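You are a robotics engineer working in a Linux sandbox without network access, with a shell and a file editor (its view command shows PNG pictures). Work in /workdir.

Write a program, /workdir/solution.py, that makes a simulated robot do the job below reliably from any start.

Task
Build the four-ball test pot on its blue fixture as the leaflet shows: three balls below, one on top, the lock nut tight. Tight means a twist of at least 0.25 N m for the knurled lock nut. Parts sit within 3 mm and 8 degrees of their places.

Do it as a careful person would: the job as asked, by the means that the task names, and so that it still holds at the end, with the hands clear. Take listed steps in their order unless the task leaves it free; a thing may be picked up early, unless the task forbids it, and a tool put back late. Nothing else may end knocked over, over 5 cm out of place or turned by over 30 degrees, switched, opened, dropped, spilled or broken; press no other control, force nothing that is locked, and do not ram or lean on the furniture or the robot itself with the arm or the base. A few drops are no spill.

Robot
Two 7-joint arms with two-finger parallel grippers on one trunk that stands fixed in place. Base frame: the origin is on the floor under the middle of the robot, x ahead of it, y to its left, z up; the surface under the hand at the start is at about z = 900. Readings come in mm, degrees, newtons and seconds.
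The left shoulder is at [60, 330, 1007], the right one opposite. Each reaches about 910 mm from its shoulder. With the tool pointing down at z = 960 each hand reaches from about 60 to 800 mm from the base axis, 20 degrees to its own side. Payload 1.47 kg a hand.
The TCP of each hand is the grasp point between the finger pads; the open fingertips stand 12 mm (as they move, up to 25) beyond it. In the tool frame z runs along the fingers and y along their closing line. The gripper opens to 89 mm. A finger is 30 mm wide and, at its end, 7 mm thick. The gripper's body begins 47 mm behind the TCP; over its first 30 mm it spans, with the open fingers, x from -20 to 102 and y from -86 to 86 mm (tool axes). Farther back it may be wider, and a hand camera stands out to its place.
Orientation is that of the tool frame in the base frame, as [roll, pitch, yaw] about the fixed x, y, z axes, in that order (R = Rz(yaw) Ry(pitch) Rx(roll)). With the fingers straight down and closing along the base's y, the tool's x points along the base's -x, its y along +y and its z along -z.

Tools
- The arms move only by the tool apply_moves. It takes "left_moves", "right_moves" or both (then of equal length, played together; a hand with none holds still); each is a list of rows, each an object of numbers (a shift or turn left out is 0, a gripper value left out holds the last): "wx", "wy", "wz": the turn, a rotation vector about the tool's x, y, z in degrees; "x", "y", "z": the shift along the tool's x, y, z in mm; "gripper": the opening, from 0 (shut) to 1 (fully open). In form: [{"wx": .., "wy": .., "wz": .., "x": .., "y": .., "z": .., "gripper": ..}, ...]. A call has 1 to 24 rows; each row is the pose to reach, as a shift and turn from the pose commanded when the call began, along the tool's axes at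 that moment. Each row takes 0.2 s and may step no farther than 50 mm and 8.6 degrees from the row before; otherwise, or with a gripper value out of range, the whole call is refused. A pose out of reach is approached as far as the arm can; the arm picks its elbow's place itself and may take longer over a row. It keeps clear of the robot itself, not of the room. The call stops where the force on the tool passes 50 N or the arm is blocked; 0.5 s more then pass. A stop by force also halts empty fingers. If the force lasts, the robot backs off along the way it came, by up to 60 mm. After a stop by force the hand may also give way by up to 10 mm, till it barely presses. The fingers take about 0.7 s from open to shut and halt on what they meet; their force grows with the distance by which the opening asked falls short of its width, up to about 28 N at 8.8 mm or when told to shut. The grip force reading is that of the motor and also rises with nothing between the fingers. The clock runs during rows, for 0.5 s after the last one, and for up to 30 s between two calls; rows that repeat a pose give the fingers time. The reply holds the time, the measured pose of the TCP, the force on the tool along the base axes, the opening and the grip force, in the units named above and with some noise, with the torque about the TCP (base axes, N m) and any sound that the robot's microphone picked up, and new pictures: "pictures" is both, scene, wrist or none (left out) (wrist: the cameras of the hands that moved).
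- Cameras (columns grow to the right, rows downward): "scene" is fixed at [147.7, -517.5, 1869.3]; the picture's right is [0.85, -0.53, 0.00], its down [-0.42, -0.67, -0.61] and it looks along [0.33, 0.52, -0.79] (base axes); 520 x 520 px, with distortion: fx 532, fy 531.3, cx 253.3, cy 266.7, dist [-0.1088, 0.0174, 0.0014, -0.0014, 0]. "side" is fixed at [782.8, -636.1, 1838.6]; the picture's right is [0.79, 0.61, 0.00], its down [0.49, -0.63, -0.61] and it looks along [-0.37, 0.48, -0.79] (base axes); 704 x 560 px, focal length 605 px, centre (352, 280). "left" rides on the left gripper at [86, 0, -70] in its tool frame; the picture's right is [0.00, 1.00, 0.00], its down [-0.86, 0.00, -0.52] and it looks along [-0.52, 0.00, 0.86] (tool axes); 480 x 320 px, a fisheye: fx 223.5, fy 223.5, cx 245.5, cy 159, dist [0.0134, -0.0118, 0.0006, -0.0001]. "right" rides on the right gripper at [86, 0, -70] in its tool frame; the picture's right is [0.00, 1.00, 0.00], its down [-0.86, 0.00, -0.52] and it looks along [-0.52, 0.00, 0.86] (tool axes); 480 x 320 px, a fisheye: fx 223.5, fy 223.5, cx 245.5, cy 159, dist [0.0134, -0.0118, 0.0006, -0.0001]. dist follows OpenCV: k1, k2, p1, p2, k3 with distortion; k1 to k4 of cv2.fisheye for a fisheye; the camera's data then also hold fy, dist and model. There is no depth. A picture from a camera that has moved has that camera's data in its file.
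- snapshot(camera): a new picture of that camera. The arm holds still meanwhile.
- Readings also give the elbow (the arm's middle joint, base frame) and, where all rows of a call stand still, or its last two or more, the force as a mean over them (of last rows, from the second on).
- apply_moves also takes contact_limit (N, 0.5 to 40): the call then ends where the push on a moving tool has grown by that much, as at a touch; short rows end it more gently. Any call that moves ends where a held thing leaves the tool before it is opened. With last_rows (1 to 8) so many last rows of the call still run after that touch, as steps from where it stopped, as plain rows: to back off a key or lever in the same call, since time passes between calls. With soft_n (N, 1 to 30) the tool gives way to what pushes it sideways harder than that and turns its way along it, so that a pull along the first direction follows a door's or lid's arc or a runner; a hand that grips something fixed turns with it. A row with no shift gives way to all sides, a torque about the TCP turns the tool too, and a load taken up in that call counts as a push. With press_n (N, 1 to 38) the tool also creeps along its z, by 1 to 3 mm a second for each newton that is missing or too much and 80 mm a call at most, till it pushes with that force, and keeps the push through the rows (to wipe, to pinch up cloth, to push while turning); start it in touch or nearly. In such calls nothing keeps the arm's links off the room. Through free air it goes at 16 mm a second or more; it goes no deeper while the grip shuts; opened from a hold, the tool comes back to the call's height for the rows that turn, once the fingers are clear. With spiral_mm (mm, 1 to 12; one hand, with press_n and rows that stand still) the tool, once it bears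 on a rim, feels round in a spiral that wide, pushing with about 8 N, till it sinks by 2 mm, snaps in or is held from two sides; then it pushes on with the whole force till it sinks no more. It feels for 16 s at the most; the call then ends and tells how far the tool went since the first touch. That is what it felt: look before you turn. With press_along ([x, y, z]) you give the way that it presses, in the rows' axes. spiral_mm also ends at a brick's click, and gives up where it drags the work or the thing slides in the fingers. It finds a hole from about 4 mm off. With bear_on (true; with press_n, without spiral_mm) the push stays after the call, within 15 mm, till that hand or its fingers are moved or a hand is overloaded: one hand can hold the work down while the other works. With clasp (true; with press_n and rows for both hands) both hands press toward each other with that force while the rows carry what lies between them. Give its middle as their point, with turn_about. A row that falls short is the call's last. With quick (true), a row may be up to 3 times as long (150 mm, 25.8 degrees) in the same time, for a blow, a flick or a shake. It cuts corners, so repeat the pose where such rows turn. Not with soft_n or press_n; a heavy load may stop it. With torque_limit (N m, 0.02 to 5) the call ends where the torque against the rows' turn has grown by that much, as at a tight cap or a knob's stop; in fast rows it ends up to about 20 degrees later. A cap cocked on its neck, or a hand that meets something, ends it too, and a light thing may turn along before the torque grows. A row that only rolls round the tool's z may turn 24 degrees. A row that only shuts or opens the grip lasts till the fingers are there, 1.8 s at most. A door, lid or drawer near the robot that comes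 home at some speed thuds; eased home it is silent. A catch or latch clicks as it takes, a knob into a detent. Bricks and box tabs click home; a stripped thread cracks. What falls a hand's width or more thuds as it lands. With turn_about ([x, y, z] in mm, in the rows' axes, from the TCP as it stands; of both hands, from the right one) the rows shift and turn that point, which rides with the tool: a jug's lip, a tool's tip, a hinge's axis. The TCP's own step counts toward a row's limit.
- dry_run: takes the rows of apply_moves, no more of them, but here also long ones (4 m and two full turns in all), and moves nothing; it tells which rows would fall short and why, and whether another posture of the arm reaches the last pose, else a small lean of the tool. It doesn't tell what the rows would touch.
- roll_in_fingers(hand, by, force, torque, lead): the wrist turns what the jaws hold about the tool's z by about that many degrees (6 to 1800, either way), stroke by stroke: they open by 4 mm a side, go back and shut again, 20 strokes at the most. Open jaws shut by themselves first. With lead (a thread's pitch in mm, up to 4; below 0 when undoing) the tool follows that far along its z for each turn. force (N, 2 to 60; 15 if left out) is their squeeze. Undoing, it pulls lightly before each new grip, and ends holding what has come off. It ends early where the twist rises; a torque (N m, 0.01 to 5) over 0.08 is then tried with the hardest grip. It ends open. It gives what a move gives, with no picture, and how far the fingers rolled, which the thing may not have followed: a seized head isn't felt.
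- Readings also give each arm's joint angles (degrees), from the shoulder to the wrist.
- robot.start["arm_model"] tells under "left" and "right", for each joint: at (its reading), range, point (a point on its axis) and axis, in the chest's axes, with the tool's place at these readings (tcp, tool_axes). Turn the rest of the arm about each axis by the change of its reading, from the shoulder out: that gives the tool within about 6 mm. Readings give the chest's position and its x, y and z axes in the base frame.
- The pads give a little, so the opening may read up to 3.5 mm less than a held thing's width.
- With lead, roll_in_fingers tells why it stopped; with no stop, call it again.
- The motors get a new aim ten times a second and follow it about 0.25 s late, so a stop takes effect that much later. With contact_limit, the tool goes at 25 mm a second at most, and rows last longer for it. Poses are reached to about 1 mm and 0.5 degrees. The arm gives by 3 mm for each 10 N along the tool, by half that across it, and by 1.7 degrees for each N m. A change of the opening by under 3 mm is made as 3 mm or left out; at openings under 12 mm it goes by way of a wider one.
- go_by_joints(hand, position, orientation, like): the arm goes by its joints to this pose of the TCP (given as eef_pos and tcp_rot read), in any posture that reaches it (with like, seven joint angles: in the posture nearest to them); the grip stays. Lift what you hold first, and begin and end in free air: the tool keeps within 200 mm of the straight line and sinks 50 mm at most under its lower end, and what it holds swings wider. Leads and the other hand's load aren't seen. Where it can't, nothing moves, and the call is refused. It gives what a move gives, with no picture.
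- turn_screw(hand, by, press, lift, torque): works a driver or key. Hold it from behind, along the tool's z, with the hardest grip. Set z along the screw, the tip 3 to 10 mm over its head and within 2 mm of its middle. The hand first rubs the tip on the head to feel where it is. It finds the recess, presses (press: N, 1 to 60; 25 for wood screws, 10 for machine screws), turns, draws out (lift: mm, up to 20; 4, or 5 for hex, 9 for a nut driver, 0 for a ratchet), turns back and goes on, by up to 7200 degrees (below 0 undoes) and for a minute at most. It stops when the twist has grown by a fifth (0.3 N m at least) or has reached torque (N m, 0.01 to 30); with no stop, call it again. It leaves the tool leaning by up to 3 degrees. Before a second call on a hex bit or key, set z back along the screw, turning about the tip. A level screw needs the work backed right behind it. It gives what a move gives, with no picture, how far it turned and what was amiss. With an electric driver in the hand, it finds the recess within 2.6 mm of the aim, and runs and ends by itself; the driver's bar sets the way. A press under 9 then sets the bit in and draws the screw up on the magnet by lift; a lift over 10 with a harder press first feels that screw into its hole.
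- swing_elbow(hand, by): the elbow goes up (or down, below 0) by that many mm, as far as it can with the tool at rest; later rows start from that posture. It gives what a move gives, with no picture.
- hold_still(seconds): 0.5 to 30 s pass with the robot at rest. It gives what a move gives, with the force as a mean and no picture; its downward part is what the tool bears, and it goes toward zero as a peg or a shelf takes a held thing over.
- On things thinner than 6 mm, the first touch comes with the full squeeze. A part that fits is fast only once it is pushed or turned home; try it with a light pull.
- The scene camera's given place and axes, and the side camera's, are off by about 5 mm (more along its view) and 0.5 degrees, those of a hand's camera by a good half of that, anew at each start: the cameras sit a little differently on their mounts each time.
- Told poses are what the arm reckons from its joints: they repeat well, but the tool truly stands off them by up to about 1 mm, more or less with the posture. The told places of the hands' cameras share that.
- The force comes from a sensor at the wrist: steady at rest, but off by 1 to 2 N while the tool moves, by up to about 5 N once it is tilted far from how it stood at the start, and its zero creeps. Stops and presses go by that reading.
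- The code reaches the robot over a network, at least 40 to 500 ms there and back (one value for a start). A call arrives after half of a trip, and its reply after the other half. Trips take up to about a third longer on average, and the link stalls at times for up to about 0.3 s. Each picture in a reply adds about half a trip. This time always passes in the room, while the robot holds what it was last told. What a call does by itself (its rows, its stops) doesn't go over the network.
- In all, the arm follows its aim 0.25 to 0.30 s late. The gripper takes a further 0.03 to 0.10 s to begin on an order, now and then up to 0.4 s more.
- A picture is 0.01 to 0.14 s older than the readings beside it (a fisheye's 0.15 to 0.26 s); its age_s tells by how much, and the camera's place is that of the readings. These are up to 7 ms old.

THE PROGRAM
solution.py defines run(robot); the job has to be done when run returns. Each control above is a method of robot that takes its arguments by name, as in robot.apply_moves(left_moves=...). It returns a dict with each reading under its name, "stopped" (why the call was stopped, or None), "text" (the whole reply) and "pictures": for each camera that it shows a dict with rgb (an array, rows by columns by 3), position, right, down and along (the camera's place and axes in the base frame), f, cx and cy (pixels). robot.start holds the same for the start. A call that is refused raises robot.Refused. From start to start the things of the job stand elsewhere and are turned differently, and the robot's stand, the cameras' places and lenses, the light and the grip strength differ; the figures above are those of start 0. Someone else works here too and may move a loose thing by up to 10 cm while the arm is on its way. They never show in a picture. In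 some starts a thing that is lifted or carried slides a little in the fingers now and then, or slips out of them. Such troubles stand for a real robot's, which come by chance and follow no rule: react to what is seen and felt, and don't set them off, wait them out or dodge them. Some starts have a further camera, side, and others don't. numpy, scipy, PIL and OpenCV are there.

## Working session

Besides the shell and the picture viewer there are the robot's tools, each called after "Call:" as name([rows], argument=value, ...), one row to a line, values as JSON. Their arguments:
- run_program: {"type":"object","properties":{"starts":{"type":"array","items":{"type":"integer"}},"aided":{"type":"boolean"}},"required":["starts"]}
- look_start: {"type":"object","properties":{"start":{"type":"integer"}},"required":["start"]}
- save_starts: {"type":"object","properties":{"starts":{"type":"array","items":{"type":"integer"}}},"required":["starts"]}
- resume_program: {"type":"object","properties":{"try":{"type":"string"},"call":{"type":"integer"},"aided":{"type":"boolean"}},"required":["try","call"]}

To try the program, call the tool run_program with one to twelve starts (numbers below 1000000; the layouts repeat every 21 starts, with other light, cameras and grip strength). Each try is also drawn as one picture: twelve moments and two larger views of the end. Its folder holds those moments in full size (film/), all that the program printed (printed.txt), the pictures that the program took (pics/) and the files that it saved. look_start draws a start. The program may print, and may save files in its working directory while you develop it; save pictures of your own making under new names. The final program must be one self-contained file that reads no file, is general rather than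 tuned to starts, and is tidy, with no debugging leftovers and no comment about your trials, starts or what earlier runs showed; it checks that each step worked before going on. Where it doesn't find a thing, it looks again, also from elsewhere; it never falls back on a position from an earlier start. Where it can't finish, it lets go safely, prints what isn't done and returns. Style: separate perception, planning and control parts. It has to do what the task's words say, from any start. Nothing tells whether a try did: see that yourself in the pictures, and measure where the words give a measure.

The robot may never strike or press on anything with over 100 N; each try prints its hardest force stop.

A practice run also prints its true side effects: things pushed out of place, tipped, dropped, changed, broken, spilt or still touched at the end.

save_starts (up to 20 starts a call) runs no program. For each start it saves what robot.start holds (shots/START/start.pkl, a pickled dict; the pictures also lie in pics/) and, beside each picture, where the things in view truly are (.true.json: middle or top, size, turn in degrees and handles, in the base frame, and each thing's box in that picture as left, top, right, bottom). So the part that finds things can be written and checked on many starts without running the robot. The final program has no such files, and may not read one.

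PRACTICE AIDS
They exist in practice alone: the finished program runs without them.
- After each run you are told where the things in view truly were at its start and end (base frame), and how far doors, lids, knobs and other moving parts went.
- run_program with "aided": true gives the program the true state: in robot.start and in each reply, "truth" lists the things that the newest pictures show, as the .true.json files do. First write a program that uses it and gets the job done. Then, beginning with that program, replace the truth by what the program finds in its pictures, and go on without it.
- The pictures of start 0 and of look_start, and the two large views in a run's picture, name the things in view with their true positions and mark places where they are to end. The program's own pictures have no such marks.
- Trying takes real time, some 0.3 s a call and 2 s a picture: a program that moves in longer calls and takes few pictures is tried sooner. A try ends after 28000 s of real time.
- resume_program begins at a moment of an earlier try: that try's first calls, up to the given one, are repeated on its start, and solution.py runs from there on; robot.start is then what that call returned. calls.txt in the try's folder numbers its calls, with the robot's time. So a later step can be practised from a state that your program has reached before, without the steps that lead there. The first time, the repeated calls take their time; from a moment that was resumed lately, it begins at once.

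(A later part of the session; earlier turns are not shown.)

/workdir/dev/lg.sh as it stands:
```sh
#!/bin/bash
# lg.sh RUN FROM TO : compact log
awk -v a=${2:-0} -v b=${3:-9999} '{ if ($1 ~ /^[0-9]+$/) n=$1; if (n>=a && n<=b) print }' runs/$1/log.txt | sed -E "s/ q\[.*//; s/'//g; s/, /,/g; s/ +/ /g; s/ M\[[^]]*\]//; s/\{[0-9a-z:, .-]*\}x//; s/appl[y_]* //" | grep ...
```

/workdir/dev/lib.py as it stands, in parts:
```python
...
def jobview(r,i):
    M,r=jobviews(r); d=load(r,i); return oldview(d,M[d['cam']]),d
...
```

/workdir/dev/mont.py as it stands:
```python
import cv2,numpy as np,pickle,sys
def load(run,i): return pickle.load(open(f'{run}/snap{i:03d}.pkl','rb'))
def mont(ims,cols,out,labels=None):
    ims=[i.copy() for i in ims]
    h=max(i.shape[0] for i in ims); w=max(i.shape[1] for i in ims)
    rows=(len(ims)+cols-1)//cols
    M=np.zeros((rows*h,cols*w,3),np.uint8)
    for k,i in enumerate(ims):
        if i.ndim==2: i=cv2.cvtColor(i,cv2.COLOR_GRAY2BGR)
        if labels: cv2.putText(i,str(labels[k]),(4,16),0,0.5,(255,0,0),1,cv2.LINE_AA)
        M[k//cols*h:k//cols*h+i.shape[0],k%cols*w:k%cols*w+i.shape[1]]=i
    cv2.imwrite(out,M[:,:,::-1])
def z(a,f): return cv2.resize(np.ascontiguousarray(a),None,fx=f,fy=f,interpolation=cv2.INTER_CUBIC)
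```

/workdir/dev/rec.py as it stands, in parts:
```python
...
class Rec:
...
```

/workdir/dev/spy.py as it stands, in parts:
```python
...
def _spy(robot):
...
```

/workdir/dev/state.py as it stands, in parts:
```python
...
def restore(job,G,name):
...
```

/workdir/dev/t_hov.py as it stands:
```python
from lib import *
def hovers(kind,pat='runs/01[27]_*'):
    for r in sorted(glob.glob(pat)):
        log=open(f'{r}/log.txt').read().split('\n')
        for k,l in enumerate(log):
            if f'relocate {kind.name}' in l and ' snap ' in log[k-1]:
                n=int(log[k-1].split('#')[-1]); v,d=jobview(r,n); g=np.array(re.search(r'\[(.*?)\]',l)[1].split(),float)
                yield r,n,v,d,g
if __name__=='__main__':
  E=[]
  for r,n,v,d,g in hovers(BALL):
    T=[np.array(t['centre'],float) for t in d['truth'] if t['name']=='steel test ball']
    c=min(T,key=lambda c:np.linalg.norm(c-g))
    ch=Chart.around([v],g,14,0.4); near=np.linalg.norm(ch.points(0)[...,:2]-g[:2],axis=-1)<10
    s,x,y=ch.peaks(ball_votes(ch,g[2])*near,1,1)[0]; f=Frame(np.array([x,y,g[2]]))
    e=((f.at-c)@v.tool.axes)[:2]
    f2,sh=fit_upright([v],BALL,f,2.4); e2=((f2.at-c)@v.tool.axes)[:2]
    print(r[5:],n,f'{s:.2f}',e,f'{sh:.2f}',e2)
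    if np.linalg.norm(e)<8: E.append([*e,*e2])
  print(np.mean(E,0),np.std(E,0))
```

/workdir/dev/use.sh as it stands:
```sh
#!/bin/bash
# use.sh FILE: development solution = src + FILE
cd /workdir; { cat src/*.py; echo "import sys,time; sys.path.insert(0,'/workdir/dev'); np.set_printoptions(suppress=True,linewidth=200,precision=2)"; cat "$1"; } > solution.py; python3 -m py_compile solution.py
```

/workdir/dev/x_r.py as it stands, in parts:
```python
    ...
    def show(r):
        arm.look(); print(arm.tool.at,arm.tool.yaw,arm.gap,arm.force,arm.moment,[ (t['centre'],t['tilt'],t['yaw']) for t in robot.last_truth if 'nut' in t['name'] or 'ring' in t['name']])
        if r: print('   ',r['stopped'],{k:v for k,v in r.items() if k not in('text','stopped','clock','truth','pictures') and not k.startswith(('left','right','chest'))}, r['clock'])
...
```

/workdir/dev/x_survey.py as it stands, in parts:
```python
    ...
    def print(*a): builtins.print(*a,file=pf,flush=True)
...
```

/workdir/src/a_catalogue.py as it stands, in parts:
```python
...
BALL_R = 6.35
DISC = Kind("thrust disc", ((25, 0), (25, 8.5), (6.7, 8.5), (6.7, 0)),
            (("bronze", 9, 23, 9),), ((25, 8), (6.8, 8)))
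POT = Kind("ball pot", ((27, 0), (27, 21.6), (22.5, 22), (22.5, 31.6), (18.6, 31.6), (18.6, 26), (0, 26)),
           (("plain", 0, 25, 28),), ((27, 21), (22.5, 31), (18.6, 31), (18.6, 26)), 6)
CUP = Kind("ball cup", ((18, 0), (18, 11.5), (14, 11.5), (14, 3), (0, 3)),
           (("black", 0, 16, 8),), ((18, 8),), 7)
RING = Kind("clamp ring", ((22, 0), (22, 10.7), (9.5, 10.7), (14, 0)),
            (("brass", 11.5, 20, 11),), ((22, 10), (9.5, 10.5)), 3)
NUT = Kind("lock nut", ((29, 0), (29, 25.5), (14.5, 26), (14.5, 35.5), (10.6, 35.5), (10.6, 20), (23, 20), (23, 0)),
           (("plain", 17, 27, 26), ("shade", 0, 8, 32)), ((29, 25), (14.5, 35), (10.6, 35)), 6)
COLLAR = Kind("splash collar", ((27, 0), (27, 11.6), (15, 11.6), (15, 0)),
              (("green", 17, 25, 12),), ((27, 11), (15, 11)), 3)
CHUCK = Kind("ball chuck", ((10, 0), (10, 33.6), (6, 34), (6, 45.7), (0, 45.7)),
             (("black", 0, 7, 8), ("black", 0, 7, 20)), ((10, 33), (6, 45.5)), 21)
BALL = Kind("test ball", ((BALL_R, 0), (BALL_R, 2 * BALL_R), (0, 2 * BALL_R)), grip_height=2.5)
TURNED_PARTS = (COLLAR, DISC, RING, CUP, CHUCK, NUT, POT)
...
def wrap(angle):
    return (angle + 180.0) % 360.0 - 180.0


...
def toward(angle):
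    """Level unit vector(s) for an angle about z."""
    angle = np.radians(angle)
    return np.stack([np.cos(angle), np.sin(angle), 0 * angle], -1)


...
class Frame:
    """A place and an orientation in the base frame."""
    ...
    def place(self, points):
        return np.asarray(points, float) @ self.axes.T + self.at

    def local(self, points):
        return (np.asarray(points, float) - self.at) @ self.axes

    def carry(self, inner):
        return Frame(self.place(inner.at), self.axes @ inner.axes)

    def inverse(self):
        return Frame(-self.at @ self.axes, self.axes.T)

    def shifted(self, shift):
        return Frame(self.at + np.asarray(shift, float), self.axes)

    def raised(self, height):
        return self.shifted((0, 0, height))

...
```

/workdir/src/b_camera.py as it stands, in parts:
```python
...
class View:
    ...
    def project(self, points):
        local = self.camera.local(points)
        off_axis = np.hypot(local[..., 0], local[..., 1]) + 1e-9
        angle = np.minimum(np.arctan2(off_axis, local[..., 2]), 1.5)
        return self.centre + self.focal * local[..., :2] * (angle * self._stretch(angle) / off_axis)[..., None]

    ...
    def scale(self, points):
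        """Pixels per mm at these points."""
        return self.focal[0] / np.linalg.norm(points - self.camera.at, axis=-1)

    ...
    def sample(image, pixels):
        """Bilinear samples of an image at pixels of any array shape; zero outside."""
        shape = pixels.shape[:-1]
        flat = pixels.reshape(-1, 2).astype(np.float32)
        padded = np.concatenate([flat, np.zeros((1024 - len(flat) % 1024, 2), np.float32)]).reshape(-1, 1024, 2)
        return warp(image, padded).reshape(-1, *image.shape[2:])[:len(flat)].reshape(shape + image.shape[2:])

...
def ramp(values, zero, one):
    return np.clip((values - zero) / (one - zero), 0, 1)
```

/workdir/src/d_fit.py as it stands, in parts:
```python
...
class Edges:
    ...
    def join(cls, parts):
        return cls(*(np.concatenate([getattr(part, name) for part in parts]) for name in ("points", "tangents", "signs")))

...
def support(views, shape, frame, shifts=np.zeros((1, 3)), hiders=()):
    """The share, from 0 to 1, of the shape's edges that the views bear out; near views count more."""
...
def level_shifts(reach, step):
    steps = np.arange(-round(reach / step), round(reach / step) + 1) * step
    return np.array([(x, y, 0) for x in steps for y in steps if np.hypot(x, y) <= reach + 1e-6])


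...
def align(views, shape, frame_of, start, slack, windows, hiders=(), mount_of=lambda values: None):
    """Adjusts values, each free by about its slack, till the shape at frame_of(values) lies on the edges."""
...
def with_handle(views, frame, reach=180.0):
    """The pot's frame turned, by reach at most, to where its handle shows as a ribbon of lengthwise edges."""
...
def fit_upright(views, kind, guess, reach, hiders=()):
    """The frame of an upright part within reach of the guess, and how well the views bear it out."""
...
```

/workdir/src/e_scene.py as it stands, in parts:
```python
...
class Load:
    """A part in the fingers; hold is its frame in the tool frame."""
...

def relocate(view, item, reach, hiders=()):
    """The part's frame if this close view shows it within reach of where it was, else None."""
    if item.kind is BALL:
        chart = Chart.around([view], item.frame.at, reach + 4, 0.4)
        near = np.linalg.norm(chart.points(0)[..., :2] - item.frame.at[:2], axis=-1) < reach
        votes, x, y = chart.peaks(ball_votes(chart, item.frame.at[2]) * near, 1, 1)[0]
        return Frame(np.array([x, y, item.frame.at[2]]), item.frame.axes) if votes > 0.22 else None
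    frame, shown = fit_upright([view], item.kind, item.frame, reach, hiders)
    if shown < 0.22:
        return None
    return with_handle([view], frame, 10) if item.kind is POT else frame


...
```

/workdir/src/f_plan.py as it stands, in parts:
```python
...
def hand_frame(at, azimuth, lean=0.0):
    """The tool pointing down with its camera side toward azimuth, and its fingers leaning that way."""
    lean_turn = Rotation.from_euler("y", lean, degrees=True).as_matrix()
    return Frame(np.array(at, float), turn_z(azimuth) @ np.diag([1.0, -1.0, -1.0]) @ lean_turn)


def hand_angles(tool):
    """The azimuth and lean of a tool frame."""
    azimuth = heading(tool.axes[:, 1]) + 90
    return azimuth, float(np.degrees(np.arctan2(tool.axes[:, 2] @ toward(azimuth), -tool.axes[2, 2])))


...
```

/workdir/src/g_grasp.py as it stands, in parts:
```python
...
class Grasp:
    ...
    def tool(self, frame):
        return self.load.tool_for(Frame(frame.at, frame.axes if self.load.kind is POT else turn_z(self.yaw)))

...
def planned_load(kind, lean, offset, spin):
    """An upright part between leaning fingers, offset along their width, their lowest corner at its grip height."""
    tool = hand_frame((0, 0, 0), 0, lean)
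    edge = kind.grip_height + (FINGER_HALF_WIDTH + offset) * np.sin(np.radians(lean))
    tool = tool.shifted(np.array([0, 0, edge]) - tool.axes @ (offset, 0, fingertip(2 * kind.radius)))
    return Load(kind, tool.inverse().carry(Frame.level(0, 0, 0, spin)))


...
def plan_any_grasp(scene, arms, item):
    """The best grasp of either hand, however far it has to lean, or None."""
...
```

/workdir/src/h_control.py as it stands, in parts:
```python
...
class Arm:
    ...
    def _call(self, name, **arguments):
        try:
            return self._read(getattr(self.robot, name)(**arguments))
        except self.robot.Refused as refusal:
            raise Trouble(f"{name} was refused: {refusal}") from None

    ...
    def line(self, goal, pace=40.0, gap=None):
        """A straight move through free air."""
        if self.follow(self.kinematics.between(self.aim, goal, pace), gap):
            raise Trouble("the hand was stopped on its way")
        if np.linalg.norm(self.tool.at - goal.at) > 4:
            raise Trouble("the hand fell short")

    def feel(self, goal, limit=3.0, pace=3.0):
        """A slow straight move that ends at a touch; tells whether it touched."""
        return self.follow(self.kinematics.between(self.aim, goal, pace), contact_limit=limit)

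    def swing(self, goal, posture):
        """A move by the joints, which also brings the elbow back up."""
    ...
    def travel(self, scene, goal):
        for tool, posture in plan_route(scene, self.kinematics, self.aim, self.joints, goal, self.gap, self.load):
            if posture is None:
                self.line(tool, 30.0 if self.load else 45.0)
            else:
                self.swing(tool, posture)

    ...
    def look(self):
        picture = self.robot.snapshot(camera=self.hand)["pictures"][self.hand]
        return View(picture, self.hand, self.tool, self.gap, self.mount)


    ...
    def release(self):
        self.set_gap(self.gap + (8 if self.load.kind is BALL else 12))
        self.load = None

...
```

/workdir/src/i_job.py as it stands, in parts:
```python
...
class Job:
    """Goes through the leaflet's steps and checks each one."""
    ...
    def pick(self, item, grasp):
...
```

View /workdir/v/b.png

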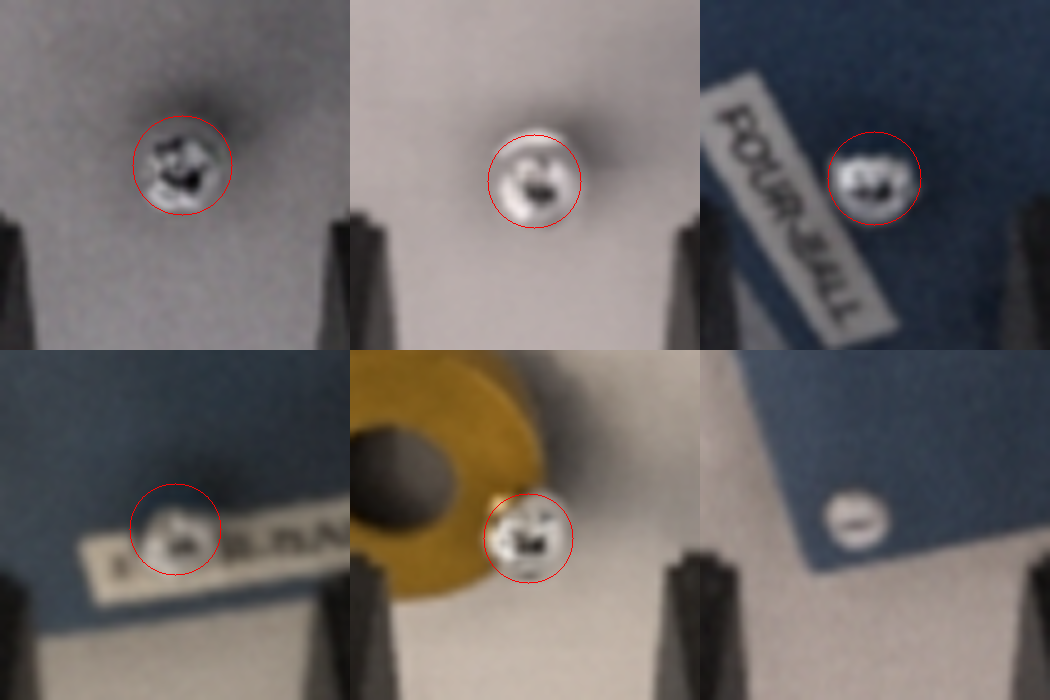

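```bash
cd /workdir; cat > dev/t_b.py <<'EOF'
from t_hov import *
def close(view,guess,reach,mode):
    shifts=level_shifts(reach,0.5); c=guess.place((0,0,BALL_R))+shifts
    px=view.project(c); R=BALL_R*view.scale(c[0]); ways=toward(np.arange(0,360,20))[:,:2]
    ring=lambda im,far: view.sample(im,px[:,None]+far*R*ways)
    inside=(ring(view.mottle,0.25).mean(1)+2*ring(view.mottle,0.6).mean(1))/3
    outside=np.median(ring(view.mottle,1.7),axis=1)
    rough=inside/(inside+outside+0.02)
    edge=support([view],BALL,guess,shifts)
    eye=ring(view.light,0.6).mean(1)-ring(view.light,0.15).mean(1)
    prior=np.exp(-0.5*(shifts**2).sum(1)/7**2)
    sc=[rough**2*prior,rough**2*(edge+0.2)*prior,rough**2*(edge+0.2)*prior*(0.5+ramp(eye,-0.1,0.3)),inside*(edge+.3)*prior][mode]
    i=np.argmax(sc); return guess.shifted(shifts[i]),rough[i],edge[i]
E=[]
for r,n,v,d,g in hovers(BALL):
    T=[np.array(t['centre'],float) for t in d['truth'] if t['name']=='steel test ball']
    c=min(T,key=lambda c:np.linalg.norm(c-g)); o=[];es=[]
    for m in range(4):
        f,a,b=close(v,Frame(g),10,m); e=((f.at-c)@v.tool.axes)[:2]; es+=list(e); o.append(f'{e[0]:.1f},{e[1]:.1f}')
    if np.abs(es).max()>2 or a<.65: print(r[5:],n,o,f'{a:.2f} {b:.2f}',(g-c)[:2])
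    if np.abs(es).max()<12: E.append(es)
print(np.mean(E,0),np.std(E,0))
EOF
python3 dev/t_b.py
```

```text
017_start14 32 ['0.0,0.5', '2.0,0.2', '0.1,1.0', '0.1,1.0'] 0.87 0.20 [1.5 0. ]
017_start2 32 ['-2.1,0.3', '-1.0,0.5', '-2.0,1.0', '-1.3,0.9'] 0.79 0.25 [-0.5  0.5]
017_start3 20 ['0.8,0.5', '0.8,0.5', '-2.3,-0.4', '0.6,0.0'] 0.83 0.33 [0.26 0.56]
017_start4 20 ['3.9,0.9', '3.2,2.5', '-3.6,1.8', '-3.8,0.8'] 0.52 0.29 [ 0.65 -0.06]
017_start6 20 ['2.3,-0.5', '0.4,0.4', '0.4,0.4', '0.4,0.4'] 0.83 0.29 [2.07 1.21]
017_start9 20 ['24.6,36.3', '24.3,32.7', '20.0,38.5', '24.3,32.7'] 0.81 0.38 [ 15.05 -42.15]
[-0.17  0.14  0.28  0.18 -0.85  0.48 -0.19  0.2 ] [1.14 0.7  0.9  0.77 0.9  0.72 0.9  0.63]
```

```bash
cd /workdir; python3 - <<'EOF'
p='/workdir/src/e_scene.py'; s=open(p).read()
a=s.index('def relocate(')
s=s[:a]+'''def relocate_ball(view, guess, reach):
    shifts = level_shifts(reach, 0.5)
    middle = guess.at + (0, 0, BALL_R)
    circle = BALL_R * view.scale(middle) * toward(np.arange(0, 360, 20))[:, :2]
    core, rim, ground = (view.sample(view.mottle, view.project(middle + shifts)[:, None] + far * circle) for far in (0.25, 0.6, 1.7))
    inside = (core.mean(1) + 2 * rim.mean(1)) / 3
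    rougher = inside / (inside + np.median(ground, axis=1) + 0.02)
    best = np.argmax(rougher ** 2 * (support([view], BALL, guess, shifts) + 0.2) * np.exp(-(shifts ** 2).sum(1) / 100))
    return guess.shifted(shifts[best]) if rougher[best] > 0.45 else None


def relocate(view, item, reach, hiders=()):
    """The part's frame if this close view shows it within reach of where it was, else None."""
    if item.kind is BALL:
        return relocate_ball(view, item.frame, reach)
    frame, shown = fit_upright([view], item.kind, item.frame, reach, hiders)
    if shown < 0.22:
        return None
    return with_handle([view], frame, 10) if item.kind is POT else frame


def refit_load(view, load, way, reach):
    """The load as this view shows it between the fingers, shifted only along this way; None if it does not show."""
    held, amounts = view.tool.carry(load.hold), np.arange(-reach, reach + 0.1, 0.5)
    shown = support([view], load.kind, held, np.outer(amounts, way)) * (1 - 0.01 * np.abs(amounts))
    frame_of = lambda values: held.shifted(values[0] * np.asarray(way))
    frame = frame_of(align([view], load.kind, frame_of, [amounts[np.argmax(shown)]], 1.0, (2.0, 1.5)))
    if shown.max() < 0.22:
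        return None
    return Load(load.kind, view.tool.inverse().carry(with_handle([view], frame, 12) if load.kind is POT else frame))
'''
open(p,'w').write(s)
EOF
cat > dev/t_ih.py <<'EOF'
from lib import *
K={k.name:k for k in TURNED_PARTS}
TN={'thrust disc':'bronze thrust disc','ball pot':'steel ball pot','ball cup':'black ball cup','clamp ring':'brass clamp ring','lock nut':'knurled lock nut','splash collar':'green splash collar','ball chuck':'black ball chuck'}
res={}
for r in sorted(glob.glob('runs/017_*')):
    log=open(f'{r}/log.txt').read().split('\n'); prev=None
    for k,l in enumerate(log):
        m=re.search(r'INHAND (.*?) \[(.*?)\]',l)
        if m and m[1] in K:
            kind=K[m[1]]; n=int(log[k-1].split('#')[-1]); v,d=jobview(r,n); t=[t for t in d['truth'] if t['name']==TN[m[1]]][0]
            if prev is None or prev.kind is not kind or 'z 1' in l or 'z 20' in l or 'z 21' in l:
                lean=hand_angles(v.tool)[1]; c=np.array(t['centre'],float)-(32.5*toward(t['yaw']) if kind is POT else 0)
                off=v.tool.local(c)[0]; off=-9 if lean>2 else min((0,8,-8),key=lambda o:abs(o-off))
                spin=round(wrap(t['yaw']-hand_angles(v.tool)[0])/20)*20 if kind is POT else 0
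                l0=planned_load(kind,round(lean/5)*5,off,spin); l1=refit_load(v,l0,v.tool.axes[:,0],5); prev=l1
                o=f"dx {l1.hold.at[0]-l0.hold.at[0]:.1f} tru {v.tool.local(c-(0,0,round(kind.height)/2))[0]-l0.hold.at[0]:.1f} s {support([v],kind,v.tool.carry(l1.hold))[0]:.2f}" if l1 else 'None'
            else:
                l1=refit_load(v,prev,(0,0,1),10); o=f"dz {l1.hold.at[2]-prev.hold.at[2]:.1f} s {support([v],kind,v.tool.carry(l1.hold))[0]:.2f}" if l1 else 'None'; prev=None
            if kind is POT and l1: o+=f" yaw {wrap(v.tool.carry(l1.hold).yaw-t['yaw']):.1f}"
            res.setdefault(kind.name,[]).append(('\n '+r[14:]+': ' if 'dx' in o else '')+o)
for k,v in res.items(): print(k,' | '.join(v))
EOF
python3 dev/t_ih.py
```

```text
thrust disc 
 14: dx 0.1 tru -0.3 s 0.49 | dz 0.5 s 0.59 | 
 2: dx -0.6 tru -0.4 s 0.52 | dz 0.2 s 0.60 | 
 3: dx 0.1 tru 0.3 s 0.40 | dz 1.3 s 0.47 | 
 4: dx 0.1 tru -0.3 s 0.43 | dz 0.6 s 0.57 | 
 6: dx -0.5 tru -1.3 s 0.42 | dz 1.5 s 0.50 | 
 8: dx -1.0 tru 0.9 s 0.41 | dz 1.0 s 0.48
ball pot 
 14: dx -1.2 tru -0.9 s 0.40 yaw -0.2 | dz 0.2 s 0.39 yaw -1.3 | 
 2: dx -1.0 tru -0.7 s 0.41 yaw 0.5 | dz -1.1 s 0.39 yaw -0.1 | 
 3: dx -0.6 tru 0.7 s 0.38 yaw 0.4 | dz 0.8 s 0.45 yaw -0.8 | 
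 4: dx 0.2 tru -1.6 s 0.32 yaw -1.1 | 
 4: dx -0.9 tru -0.6 s 0.41 yaw -0.7 | 
 4: dx -1.5 tru 1.2 s 0.54 yaw 1.2 | dz 1.2 s 0.56 yaw -0.3 | 
 6: dx 0.3 tru 0.5 s 0.36 yaw 0.9 | dz 0.6 s 0.45 yaw 0.7 | 
 8: dx 2.4 tru 1.8 s 0.28 yaw -0.7 | dz 0.5 s 0.48 yaw -1.0
ball cup 
 14: dx -0.1 tru -0.1 s 0.35 | dz -0.4 s 0.25 | 
 2: dx -0.6 tru 0.1 s 0.42 | dz 0.8 s 0.35 | 
 3: dx 0.0 tru 0.3 s 0.43 | dz 0.9 s 0.37 | 
 4: dx -0.7 tru 0.3 s 0.35 | dz 1.5 s 0.31 | 
 6: dx -0.2 tru 0.3 s 0.36 | dz -0.2 s 0.33
clamp ring 
 14: dx -0.9 tru 0.1 s 0.47 | dz 0.2 s 0.41 | 
 2: dx 0.9 tru 0.8 s 0.34 | dz -0.4 s 0.37 | 
 3: dx 0.1 tru -0.3 s 0.49 | dz 0.3 s 0.44 | 
 4: dx -1.0 tru -0.6 s 0.59 | 
 4: dx -1.0 tru -1.5 s 0.49 | 
 4: dx 0.8 tru 0.1 s 0.49 | dz -0.2 s 0.46
lock nut 
 14: dx 0.1 tru -0.2 s 0.34 | dz 1.5 s 0.30 | 
 2: dx -1.4 tru -0.7 s 0.37 | dz -0.1 s 0.33 | 
 3: dx 0.6 tru -1.3 s 0.41 | dz 0.1 s 0.46 | 
 4: dx -1.2 tru -1.6 s 0.45 | dz 0.2 s 0.49
splash collar 
 14: dx -0.7 tru -0.3 s 0.34 | dz 2.4 s 0.40 | 
 2: dx -0.6 tru -0.1 s 0.35 | dz 0.7 s 0.36 | 
 3: dx -0.4 tru 0.2 s 0.33 | dz -0.1 s 0.36
ball chuck 
 14: dx -1.0 tru -0.9 s 0.32 | dz 1.5 s 0.28 | 
 2: dx -0.9 tru -0.4 s 0.32 | dz 0.1 s 0.24 | 
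 3: dx -0.5 tru -0.5 s 0.35 | dz 0.8 s 0.28
```

```bash
cd /workdir; for s in 2 3 4 6 14; do echo "== $s"; awk '/# STEP/{st=$4" "$5} /contact_limit/{c=$0} /press_n/{match(c,/> \[[^]]*\]/); a=substr(c,RSTART,RLENGTH); match($0,/> \[[^]]*\]/); b=substr($0,RSTART,RLENGTH); split(c,C," "); match($0,/(stopped in.*|\{.the .*) q\[/); print st,a,b,$2-C[2],substr($0,RSTART,RLENGTH-3)}' runs/017_start$s/log.txt | cut -c1-330; done; grep -h "roll_" runs/017_start{2,3,14}/log.txt | sed -E 's/.*> //; s/ q\[.*//' | cut -c1-220
```

```text
== 2
ball chuck > [590.3, -80.0, 1023.8] > [589.5, -79.7, 1012.6] 17.8 {'the right tool went since the first touch': [-1.1, 0.2, -2.1]}
== 3
thrust disc > [590.5, -79.7, 949.6] > [589.4, -80.7, 936.2] 7.5 stopped in row 6 (right hand): it sank and bears again, or is held from two sides; the commanded pose is now the measured one {'the right tool went since the first touch': [-1.0, -0.9, -0.5], 'stopped in row 6 (right hand)': 'it sank and bears again, or is held from
ball cup > [589.8, -80.1, 982.3] > [588.1, -79.4, 978.0] 10.3 stopped in row 6 (left hand): it sank and bears again, or is held from two sides; the commanded pose is now the measured one {'the left tool went since the first touch': [-1.2, 0.7, -2.7], 'stopped in row 6 (left hand)': 'it sank and bears again, or is held from two s
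splash collar > [590.3, -79.5, 1002.3] > [590.0, -80.1, 993.7] 3.8 stopped in row 6 (right hand): it sank and bears again, or is held from two sides; the commanded pose is now the measured one {'the right tool went since the first touch': [-0.3, -0.6, -8.6], 'stopped in row 6 (right hand)': 'it sank and bears again, or is held f
ball chuck > [590.4, -79.8, 1023.3] > [590.4, -79.2, 1013.4] 17.9 {'the right tool went since the first touch': [0.0, 0.7, -1.2]}
== 4
ball cup > [697.4, -77.0, 983.3] > [694.9, -77.8, 979.3] 7 stopped in row 6 (right hand): it sank and bears again, or is held from two sides; the commanded pose is now the measured one {'the right tool went since the first touch': [-2.2, -0.9, 0.3], 'stopped in row 6 (right hand)': 'it sank and bears again, or is held from two s
== 6
== 14
thrust disc > [640.6, -29.8, 950.4] > [639.6, -29.0, 936.9] 5.8 stopped in row 6 (left hand): it sank and bears again, or is held from two sides; the commanded pose is now the measured one {'the left tool went since the first touch': [-1.1, 0.8, -0.1], 'stopped in row 6 (left hand)': 'it sank and bears again, or is held from two
ball pot > [641.0, -29.7, 954.1] > [640.0, -29.3, 949.0] 9.4 stopped in row 6 (left hand): it sank and bears again, or is held from two sides; the commanded pose is now the measured one {'the left tool went since the first touch': [-0.7, 0.0, -3.3], 'stopped in row 6 (left hand)': 'it sank and bears again, or is held from two si
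splash collar > [645.0, -28.1, 1004.4] > [645.1, -28.2, 996.9] 3.6 stopped in row 6 (right hand): it sank and bears again, or is held from two sides; the commanded pose is now the measured one {'the right tool went since the first touch': [-0.4, 0.1, -8.5], 'stopped in row 6 (right hand)': 'it sank and bears again, or is held fr
[589.7, -80.1, 974.8] [179.8, -0.5, 25.5] g72.4 gf0.1 F[0.1, 0.1, -0.5] M[-0.01, 0.01, -0.01]  {'fingers rolled': 720.0, 'strokes': 6}
[589.8, -80.2, 972.4] [179.7, -1.0, 13.5] g72.8 gf0.0 F[0.4, 0.3, 0.0] M[-0.03, 0.05, -0.01] the twist at the wrist rose to the torque asked for {'fingers rolled': 706.0, 'strokes': 7}
[590.0, -80.0, 972.1] [179.6, -1.1, 7.2] g71.8 gf0.1 F[0.2, 0.7, 0.1] M[-0.1, 0.02, -0.01] the twist at the wrist rose to the torque asked for {'fingers rolled': 1.0, 'strokes': 2}
[589.9, -80.1, 975.1] [179.8, 0.6, 25.5] g72.4 gf0.0 F[-0.1, -0.4, 0.1] M[0.05, -0.02, 0.0]  {'fingers rolled': 720.0, 'strokes': 6}
[590.1, -79.8, 973.5] [179.7, 0.7, 25.7] g72.7 gf0.0 F[0.0, -0.6, 0.6] M[0.06, -0.01, 0.01]  {'fingers rolled': 720.0, 'strokes': 6}
[591.3, -79.8, 973.5] [179.6, 0.6, 17.4] g71.6 gf0.1 F[0.1, -0.3, 0.5] M[0.03, 0.01, 0.01] the twist at the wrist rose to the torque asked for {'fingers rolled': 1.0, 'strokes': 2}
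[639.4, -30.2, 975.4] [-179.9, 0.3, 27.4] g72.5 gf0.0 F[0.1, -0.3, -0.1] M[0.04, 0.01, 0.0]  {'fingers rolled': 720.0, 'strokes': 6}
[640.2, -30.1, 972.4] [-178.9, 0.8, 27.1] g72.8 gf0.0 F[0.1, -0.4, -0.1] M[0.06, 0.02, -0.01]  {'fingers rolled': 720.0, 'strokes': 6}
[640.3, -30.5, 973.6] [-179.6, 0.8, 14.6] g72.8 gf0.0 F[0.1, -0.3, -0.2] M[0.03, 0.01, 0.01] the twist at the wrist rose to the torque asked for {'fingers rolled': 1.0, 'strokes': 2}
```

```bash
cd /workdir; grep "STEP 0" runs/017_start2/log.txt; cat > dev/x_r.py <<'EOF'
exec(open('/workdir/dev/spy.py').read())
import state
def run(robot):
    robot=Rec(robot); note=_spy(robot); globals()['refit_load']=lambda v,l,*a:l
    job=robot.job=Job(robot); state.restore(job,globals(),'/workdir/runs/017_start2/state0.pkl')
    for kind in (RING,COLLAR,CHUCK,NUT,DISC,CUP):
        item=[i for i in job.scene.loose if i.kind is kind][0]
        g=plan_any_grasp(job.scene,{'right':job.kinematics['right']},item); arm=job.pick(item,g); back=arm.aim; q=arm.joints
        arm.travel(job.scene,hand_frame((450,-250,1150),0)); up=arm.aim; q=arm.joints
        cam=np.array([147.7,-517.5,1869.3]); at=cam+230*np.array([.33,.52,-.79])
        for k,off in enumerate(((0,0,0),(120,0,-60))):
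            z=cam+off-at; z/=np.linalg.norm(z); x=np.cross(z,(1,0,0)); x/=np.linalg.norm(x); R=np.array([x,np.cross(z,x),z]).T
            try: arm._call('go_by_joints',hand='right',position=at.tolist(),orientation=Rotation.from_matrix(R).as_euler('xyz',degrees=True).tolist())
            except Trouble as t: print(t); continue
            cv2.imwrite(f'under_{kind.name.split()[-1]}{k}.png',robot._r.snapshot(camera='scene')['pictures']['scene']['rgb'][:,:,::-1])
        arm.swing(up,q); arm.travel(job.scene,back); arm.feel(back.raised(-21)); arm.release(); job.scene.loose.append(item); arm.line(arm.aim.raised(45))
EOF
dev/use.sh dev/x_r.py
```

```text
    # STEP 0 thrust disc after call 43
```

Call:
resume_program(try="017_start2", call=43, aided=true)

```text
start 2: the program crashed; ended at 87 s after 14 calls; force stops 0; side effects: pot ring is still touched; picture: runs/018_start2/film.png
truly, at the start (base frame, mm): bronze thrust disc middle [413.0, 27.0, 904.0], turned -79.0 degrees; steel ball pot middle [611.0, 223.0, 916.0], turned -174.0 degrees; black ball cup middle [690.0, 32.0, 906.0], turned 4.0 degrees; steel test ball middle [721.0, -427.0, 906.0], turned 125.0 degrees; steel test ball middle [668.0, -432.0, 906.0], turned -177.0 degrees; steel test ball middle [469.0, -28.0, 906.0], turned 39.0 degrees; steel test ball middle [681.0, -215.0, 906.0], turned 89.0 degrees; brass clamp ring middle [709.0, -52.0, 905.0], turned 90.0 degrees; black ball chuck middle [590.0, -269.0, 923.0], turned 139.0 degrees; green splash collar middle [386.0, -153.0, 906.0], turned -2.0 degrees; knurled lock nut middle [529.0, -449.0, 918.0], turned -131.0 degrees; ball board middle [490.0, -300.0, 908.0], turned -90.0 degrees
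truly, at the end (base frame, mm): bronze thrust disc middle [413.0, 27.0, 904.0], turned -79.0 degrees; steel ball pot middle [611.0, 223.0, 916.0], turned -174.0 degrees; black ball cup middle [690.0, 32.0, 906.0], turned 4.0 degrees; steel test ball middle [721.0, -427.0, 906.0], turned 125.0 degrees; steel test ball middle [668.0, -432.0, 906.0], turned -177.0 degrees; steel test ball middle [469.0, -28.0, 906.0], turned 39.0 degrees; steel test ball middle [681.0, -215.0, 906.0], turned 89.0 degrees; brass clamp ring middle [228.0, -422.0, 1697.0], turned 23.0 degrees; black ball chuck middle [590.0, -269.0, 923.0], turned 139.0 degrees; green splash collar middle [386.0, -153.0, 906.0], turned -2.0 degrees; knurled lock nut middle [529.0, -449.0, 918.0], turned -131.0 degrees; pressure gauge middle [495.0, 480.0, 930.0], turned -90.0 degrees; peg board middle [495.0, 550.0, 911.0], turned -90.0 degrees; steel vessel head middle [610.0, 540.0, 925.0], turned -96.0 degrees
Traceback (most recent call last):
  File "solution.py", line 1489, in run
    arm.swing(up,q); arm.travel(job.scene,back); arm.feel(back.raised(-21)); arm.release(); job.scene.loose.append(item); arm.line(arm.aim.raised(45))
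    ~~~~~~~~~^^^^^^
  File "solution.py", line 1245, in swing
    reply = self._call("go_by_joints", hand=self.hand, position=goal.at.tolist(), orientation=orientation.tolist(),
  File "solution.py", line 1208, in _call
    raise Trouble(f"{name} was refused: {refusal}") from None
<run_path>.Trouble: go_by_joints was refused: it found no way there; nothing moved
```

```bash
cd /workdir; cat > dev/x_r.py <<'EOF'
exec(open('/workdir/dev/spy.py').read())
import state
def run(robot):
    robot=Rec(robot); note=_spy(robot); globals()['refit_load']=lambda v,l,*a:l
    job=robot.job=Job(robot); state.restore(job,globals(),'/workdir/runs/017_start2/state0.pkl')
    L=job.arms['left']; L.travel(job.scene,hand_frame((450,200,1200),-90)); L.line(hand_frame((450,170,1200),-90,85)); job.parked={'left'}
    for kind in (RING,COLLAR,CHUCK,NUT,DISC,CUP):
      try:
        item=[i for i in job.scene.loose if i.kind is kind][0]
        g=plan_any_grasp(job.scene,{'right':job.kinematics['right']},item); arm=job.pick(item,g); back=arm.aim
        arm.travel(job.scene,hand_frame((450,-50,1220),90)); up=arm.aim
        for lean in (65,95):
            arm.line(hand_frame((450,70,1220),90,lean),30); L.look()
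        arm.line(up,30); arm.travel(job.scene,back); arm.feel(back.raised(-21)); arm.release(); job.scene.loose.append(item); arm.line(arm.aim.raised(45))
      except Trouble as t: print(kind.name,t); break
EOF
dev/use.sh dev/x_r.py
```

```text
(no output)
```

Call:
resume_program(try="017_start2", call=43, aided=true)

```text
start 2: the program ran to its end; ended at 223 s after 98 calls; force stops 0; side effects: pot race is still touched; picture: runs/019_start2/film.png
truly, at the start (base frame, mm): bronze thrust disc middle [413.0, 27.0, 904.0], turned -79.0 degrees; steel ball pot middle [611.0, 223.0, 916.0], turned -174.0 degrees; black ball cup middle [690.0, 32.0, 906.0], turned 4.0 degrees; steel test ball middle [721.0, -427.0, 906.0], turned 125.0 degrees; steel test ball middle [668.0, -432.0, 906.0], turned -177.0 degrees; steel test ball middle [469.0, -28.0, 906.0], turned 39.0 degrees; steel test ball middle [681.0, -215.0, 906.0], turned 89.0 degrees; brass clamp ring middle [709.0, -52.0, 905.0], turned 90.0 degrees; black ball chuck middle [590.0, -269.0, 923.0], turned 139.0 degrees; green splash collar middle [386.0, -153.0, 906.0], turned -2.0 degrees; knurled lock nut middle [529.0, -449.0, 918.0], turned -131.0 degrees; ball board middle [490.0, -300.0, 908.0], turned -90.0 degrees
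truly, at the end (base frame, mm): bronze thrust disc middle [414.0, 27.0, 904.0], turned -79.0 degrees; steel ball pot middle [611.0, 223.0, 916.0], turned -174.0 degrees; black ball cup middle [684.0, 45.0, 906.0], turned 3.0 degrees; steel test ball middle [721.0, -427.0, 906.0], turned 125.0 degrees; steel test ball middle [668.0, -432.0, 906.0], turned -177.0 degrees; steel test ball middle [469.0, -28.0, 906.0], turned 39.0 degrees; steel test ball middle [681.0, -215.0, 906.0], turned 89.0 degrees; brass clamp ring middle [709.0, -53.0, 905.0], turned 90.0 degrees; black ball chuck middle [590.0, -270.0, 923.0], turned 139.0 degrees; green splash collar middle [387.0, -155.0, 906.0], turned -3.0 degrees; knurled lock nut middle [528.0, -449.0, 918.0], turned -131.0 degrees; leaflet middle [865.0, -57.0, 1033.0], turned -96.0 degrees; ball board middle [490.0, -300.0, 908.0], turned -90.0 degrees; pressure gauge middle [495.0, 480.0, 930.0], turned -90.0 degrees
ball cup the fingers did not get the ball cup
```

```bash
cd /workdir; W=200 dev/lg.sh 019_start2 93 99; cat > dev/t_b.py <<'EOF'
from lib import *
r='runs/019_start2'; ims=[]
for f in sorted(glob.glob(r+'/snap*.pkl')):
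    d=pickle.load(open(f,'rb'))
    if d['cam']=='left': ims.append(zoom(d['rgb'][70:230,165:325],2))
mont(ims,4,'v/b.png')
EOF
python3 dev/t_b.py
```

```text
93 215.3 r 2x{z: -45.0} > [412.7,26.0,969.8] [-179.9,-0.2,45.4] g61.6 gf0.2 F[0.5,0.5,-0.2] 
94 217.6 go_by r > [694.1,33.6,963.1] [179.9,-10.0,29.8] g61.6 gf0.1 F[0.6,0.5,-0.1] 
95 218.6 r 1x{gripper: 0.61} > [693.9,33.8,963.3] [179.9,-10.1,29.8] g53.5 gf0.1 F[0.3,0.5,-0.2] 
 # relocate ball cup [689.82 31.21 900. ] -> [689.94 31.25 900. ] yaw 0.0 true-est [0.06 0.75 0. ] tilt 0
97 221.3 r 10x{x: -5.2,y: 0.11,z: 29.35} {contact_limit: 3.0} > [693.7,33.8,933.7] [179.9,-10.1,29.8] g53.5 gf0.0 F[0.5,0.6,0.2] 
98 222.7 r 1x{gripper: 0.0} > [693.8,34.0,937.2] [179.8,-10.2,29.8] g0.0 gf16.1 F[0.0,0.3,4.8] 
 # TROUBLE the fingers did not get the ball cup
```

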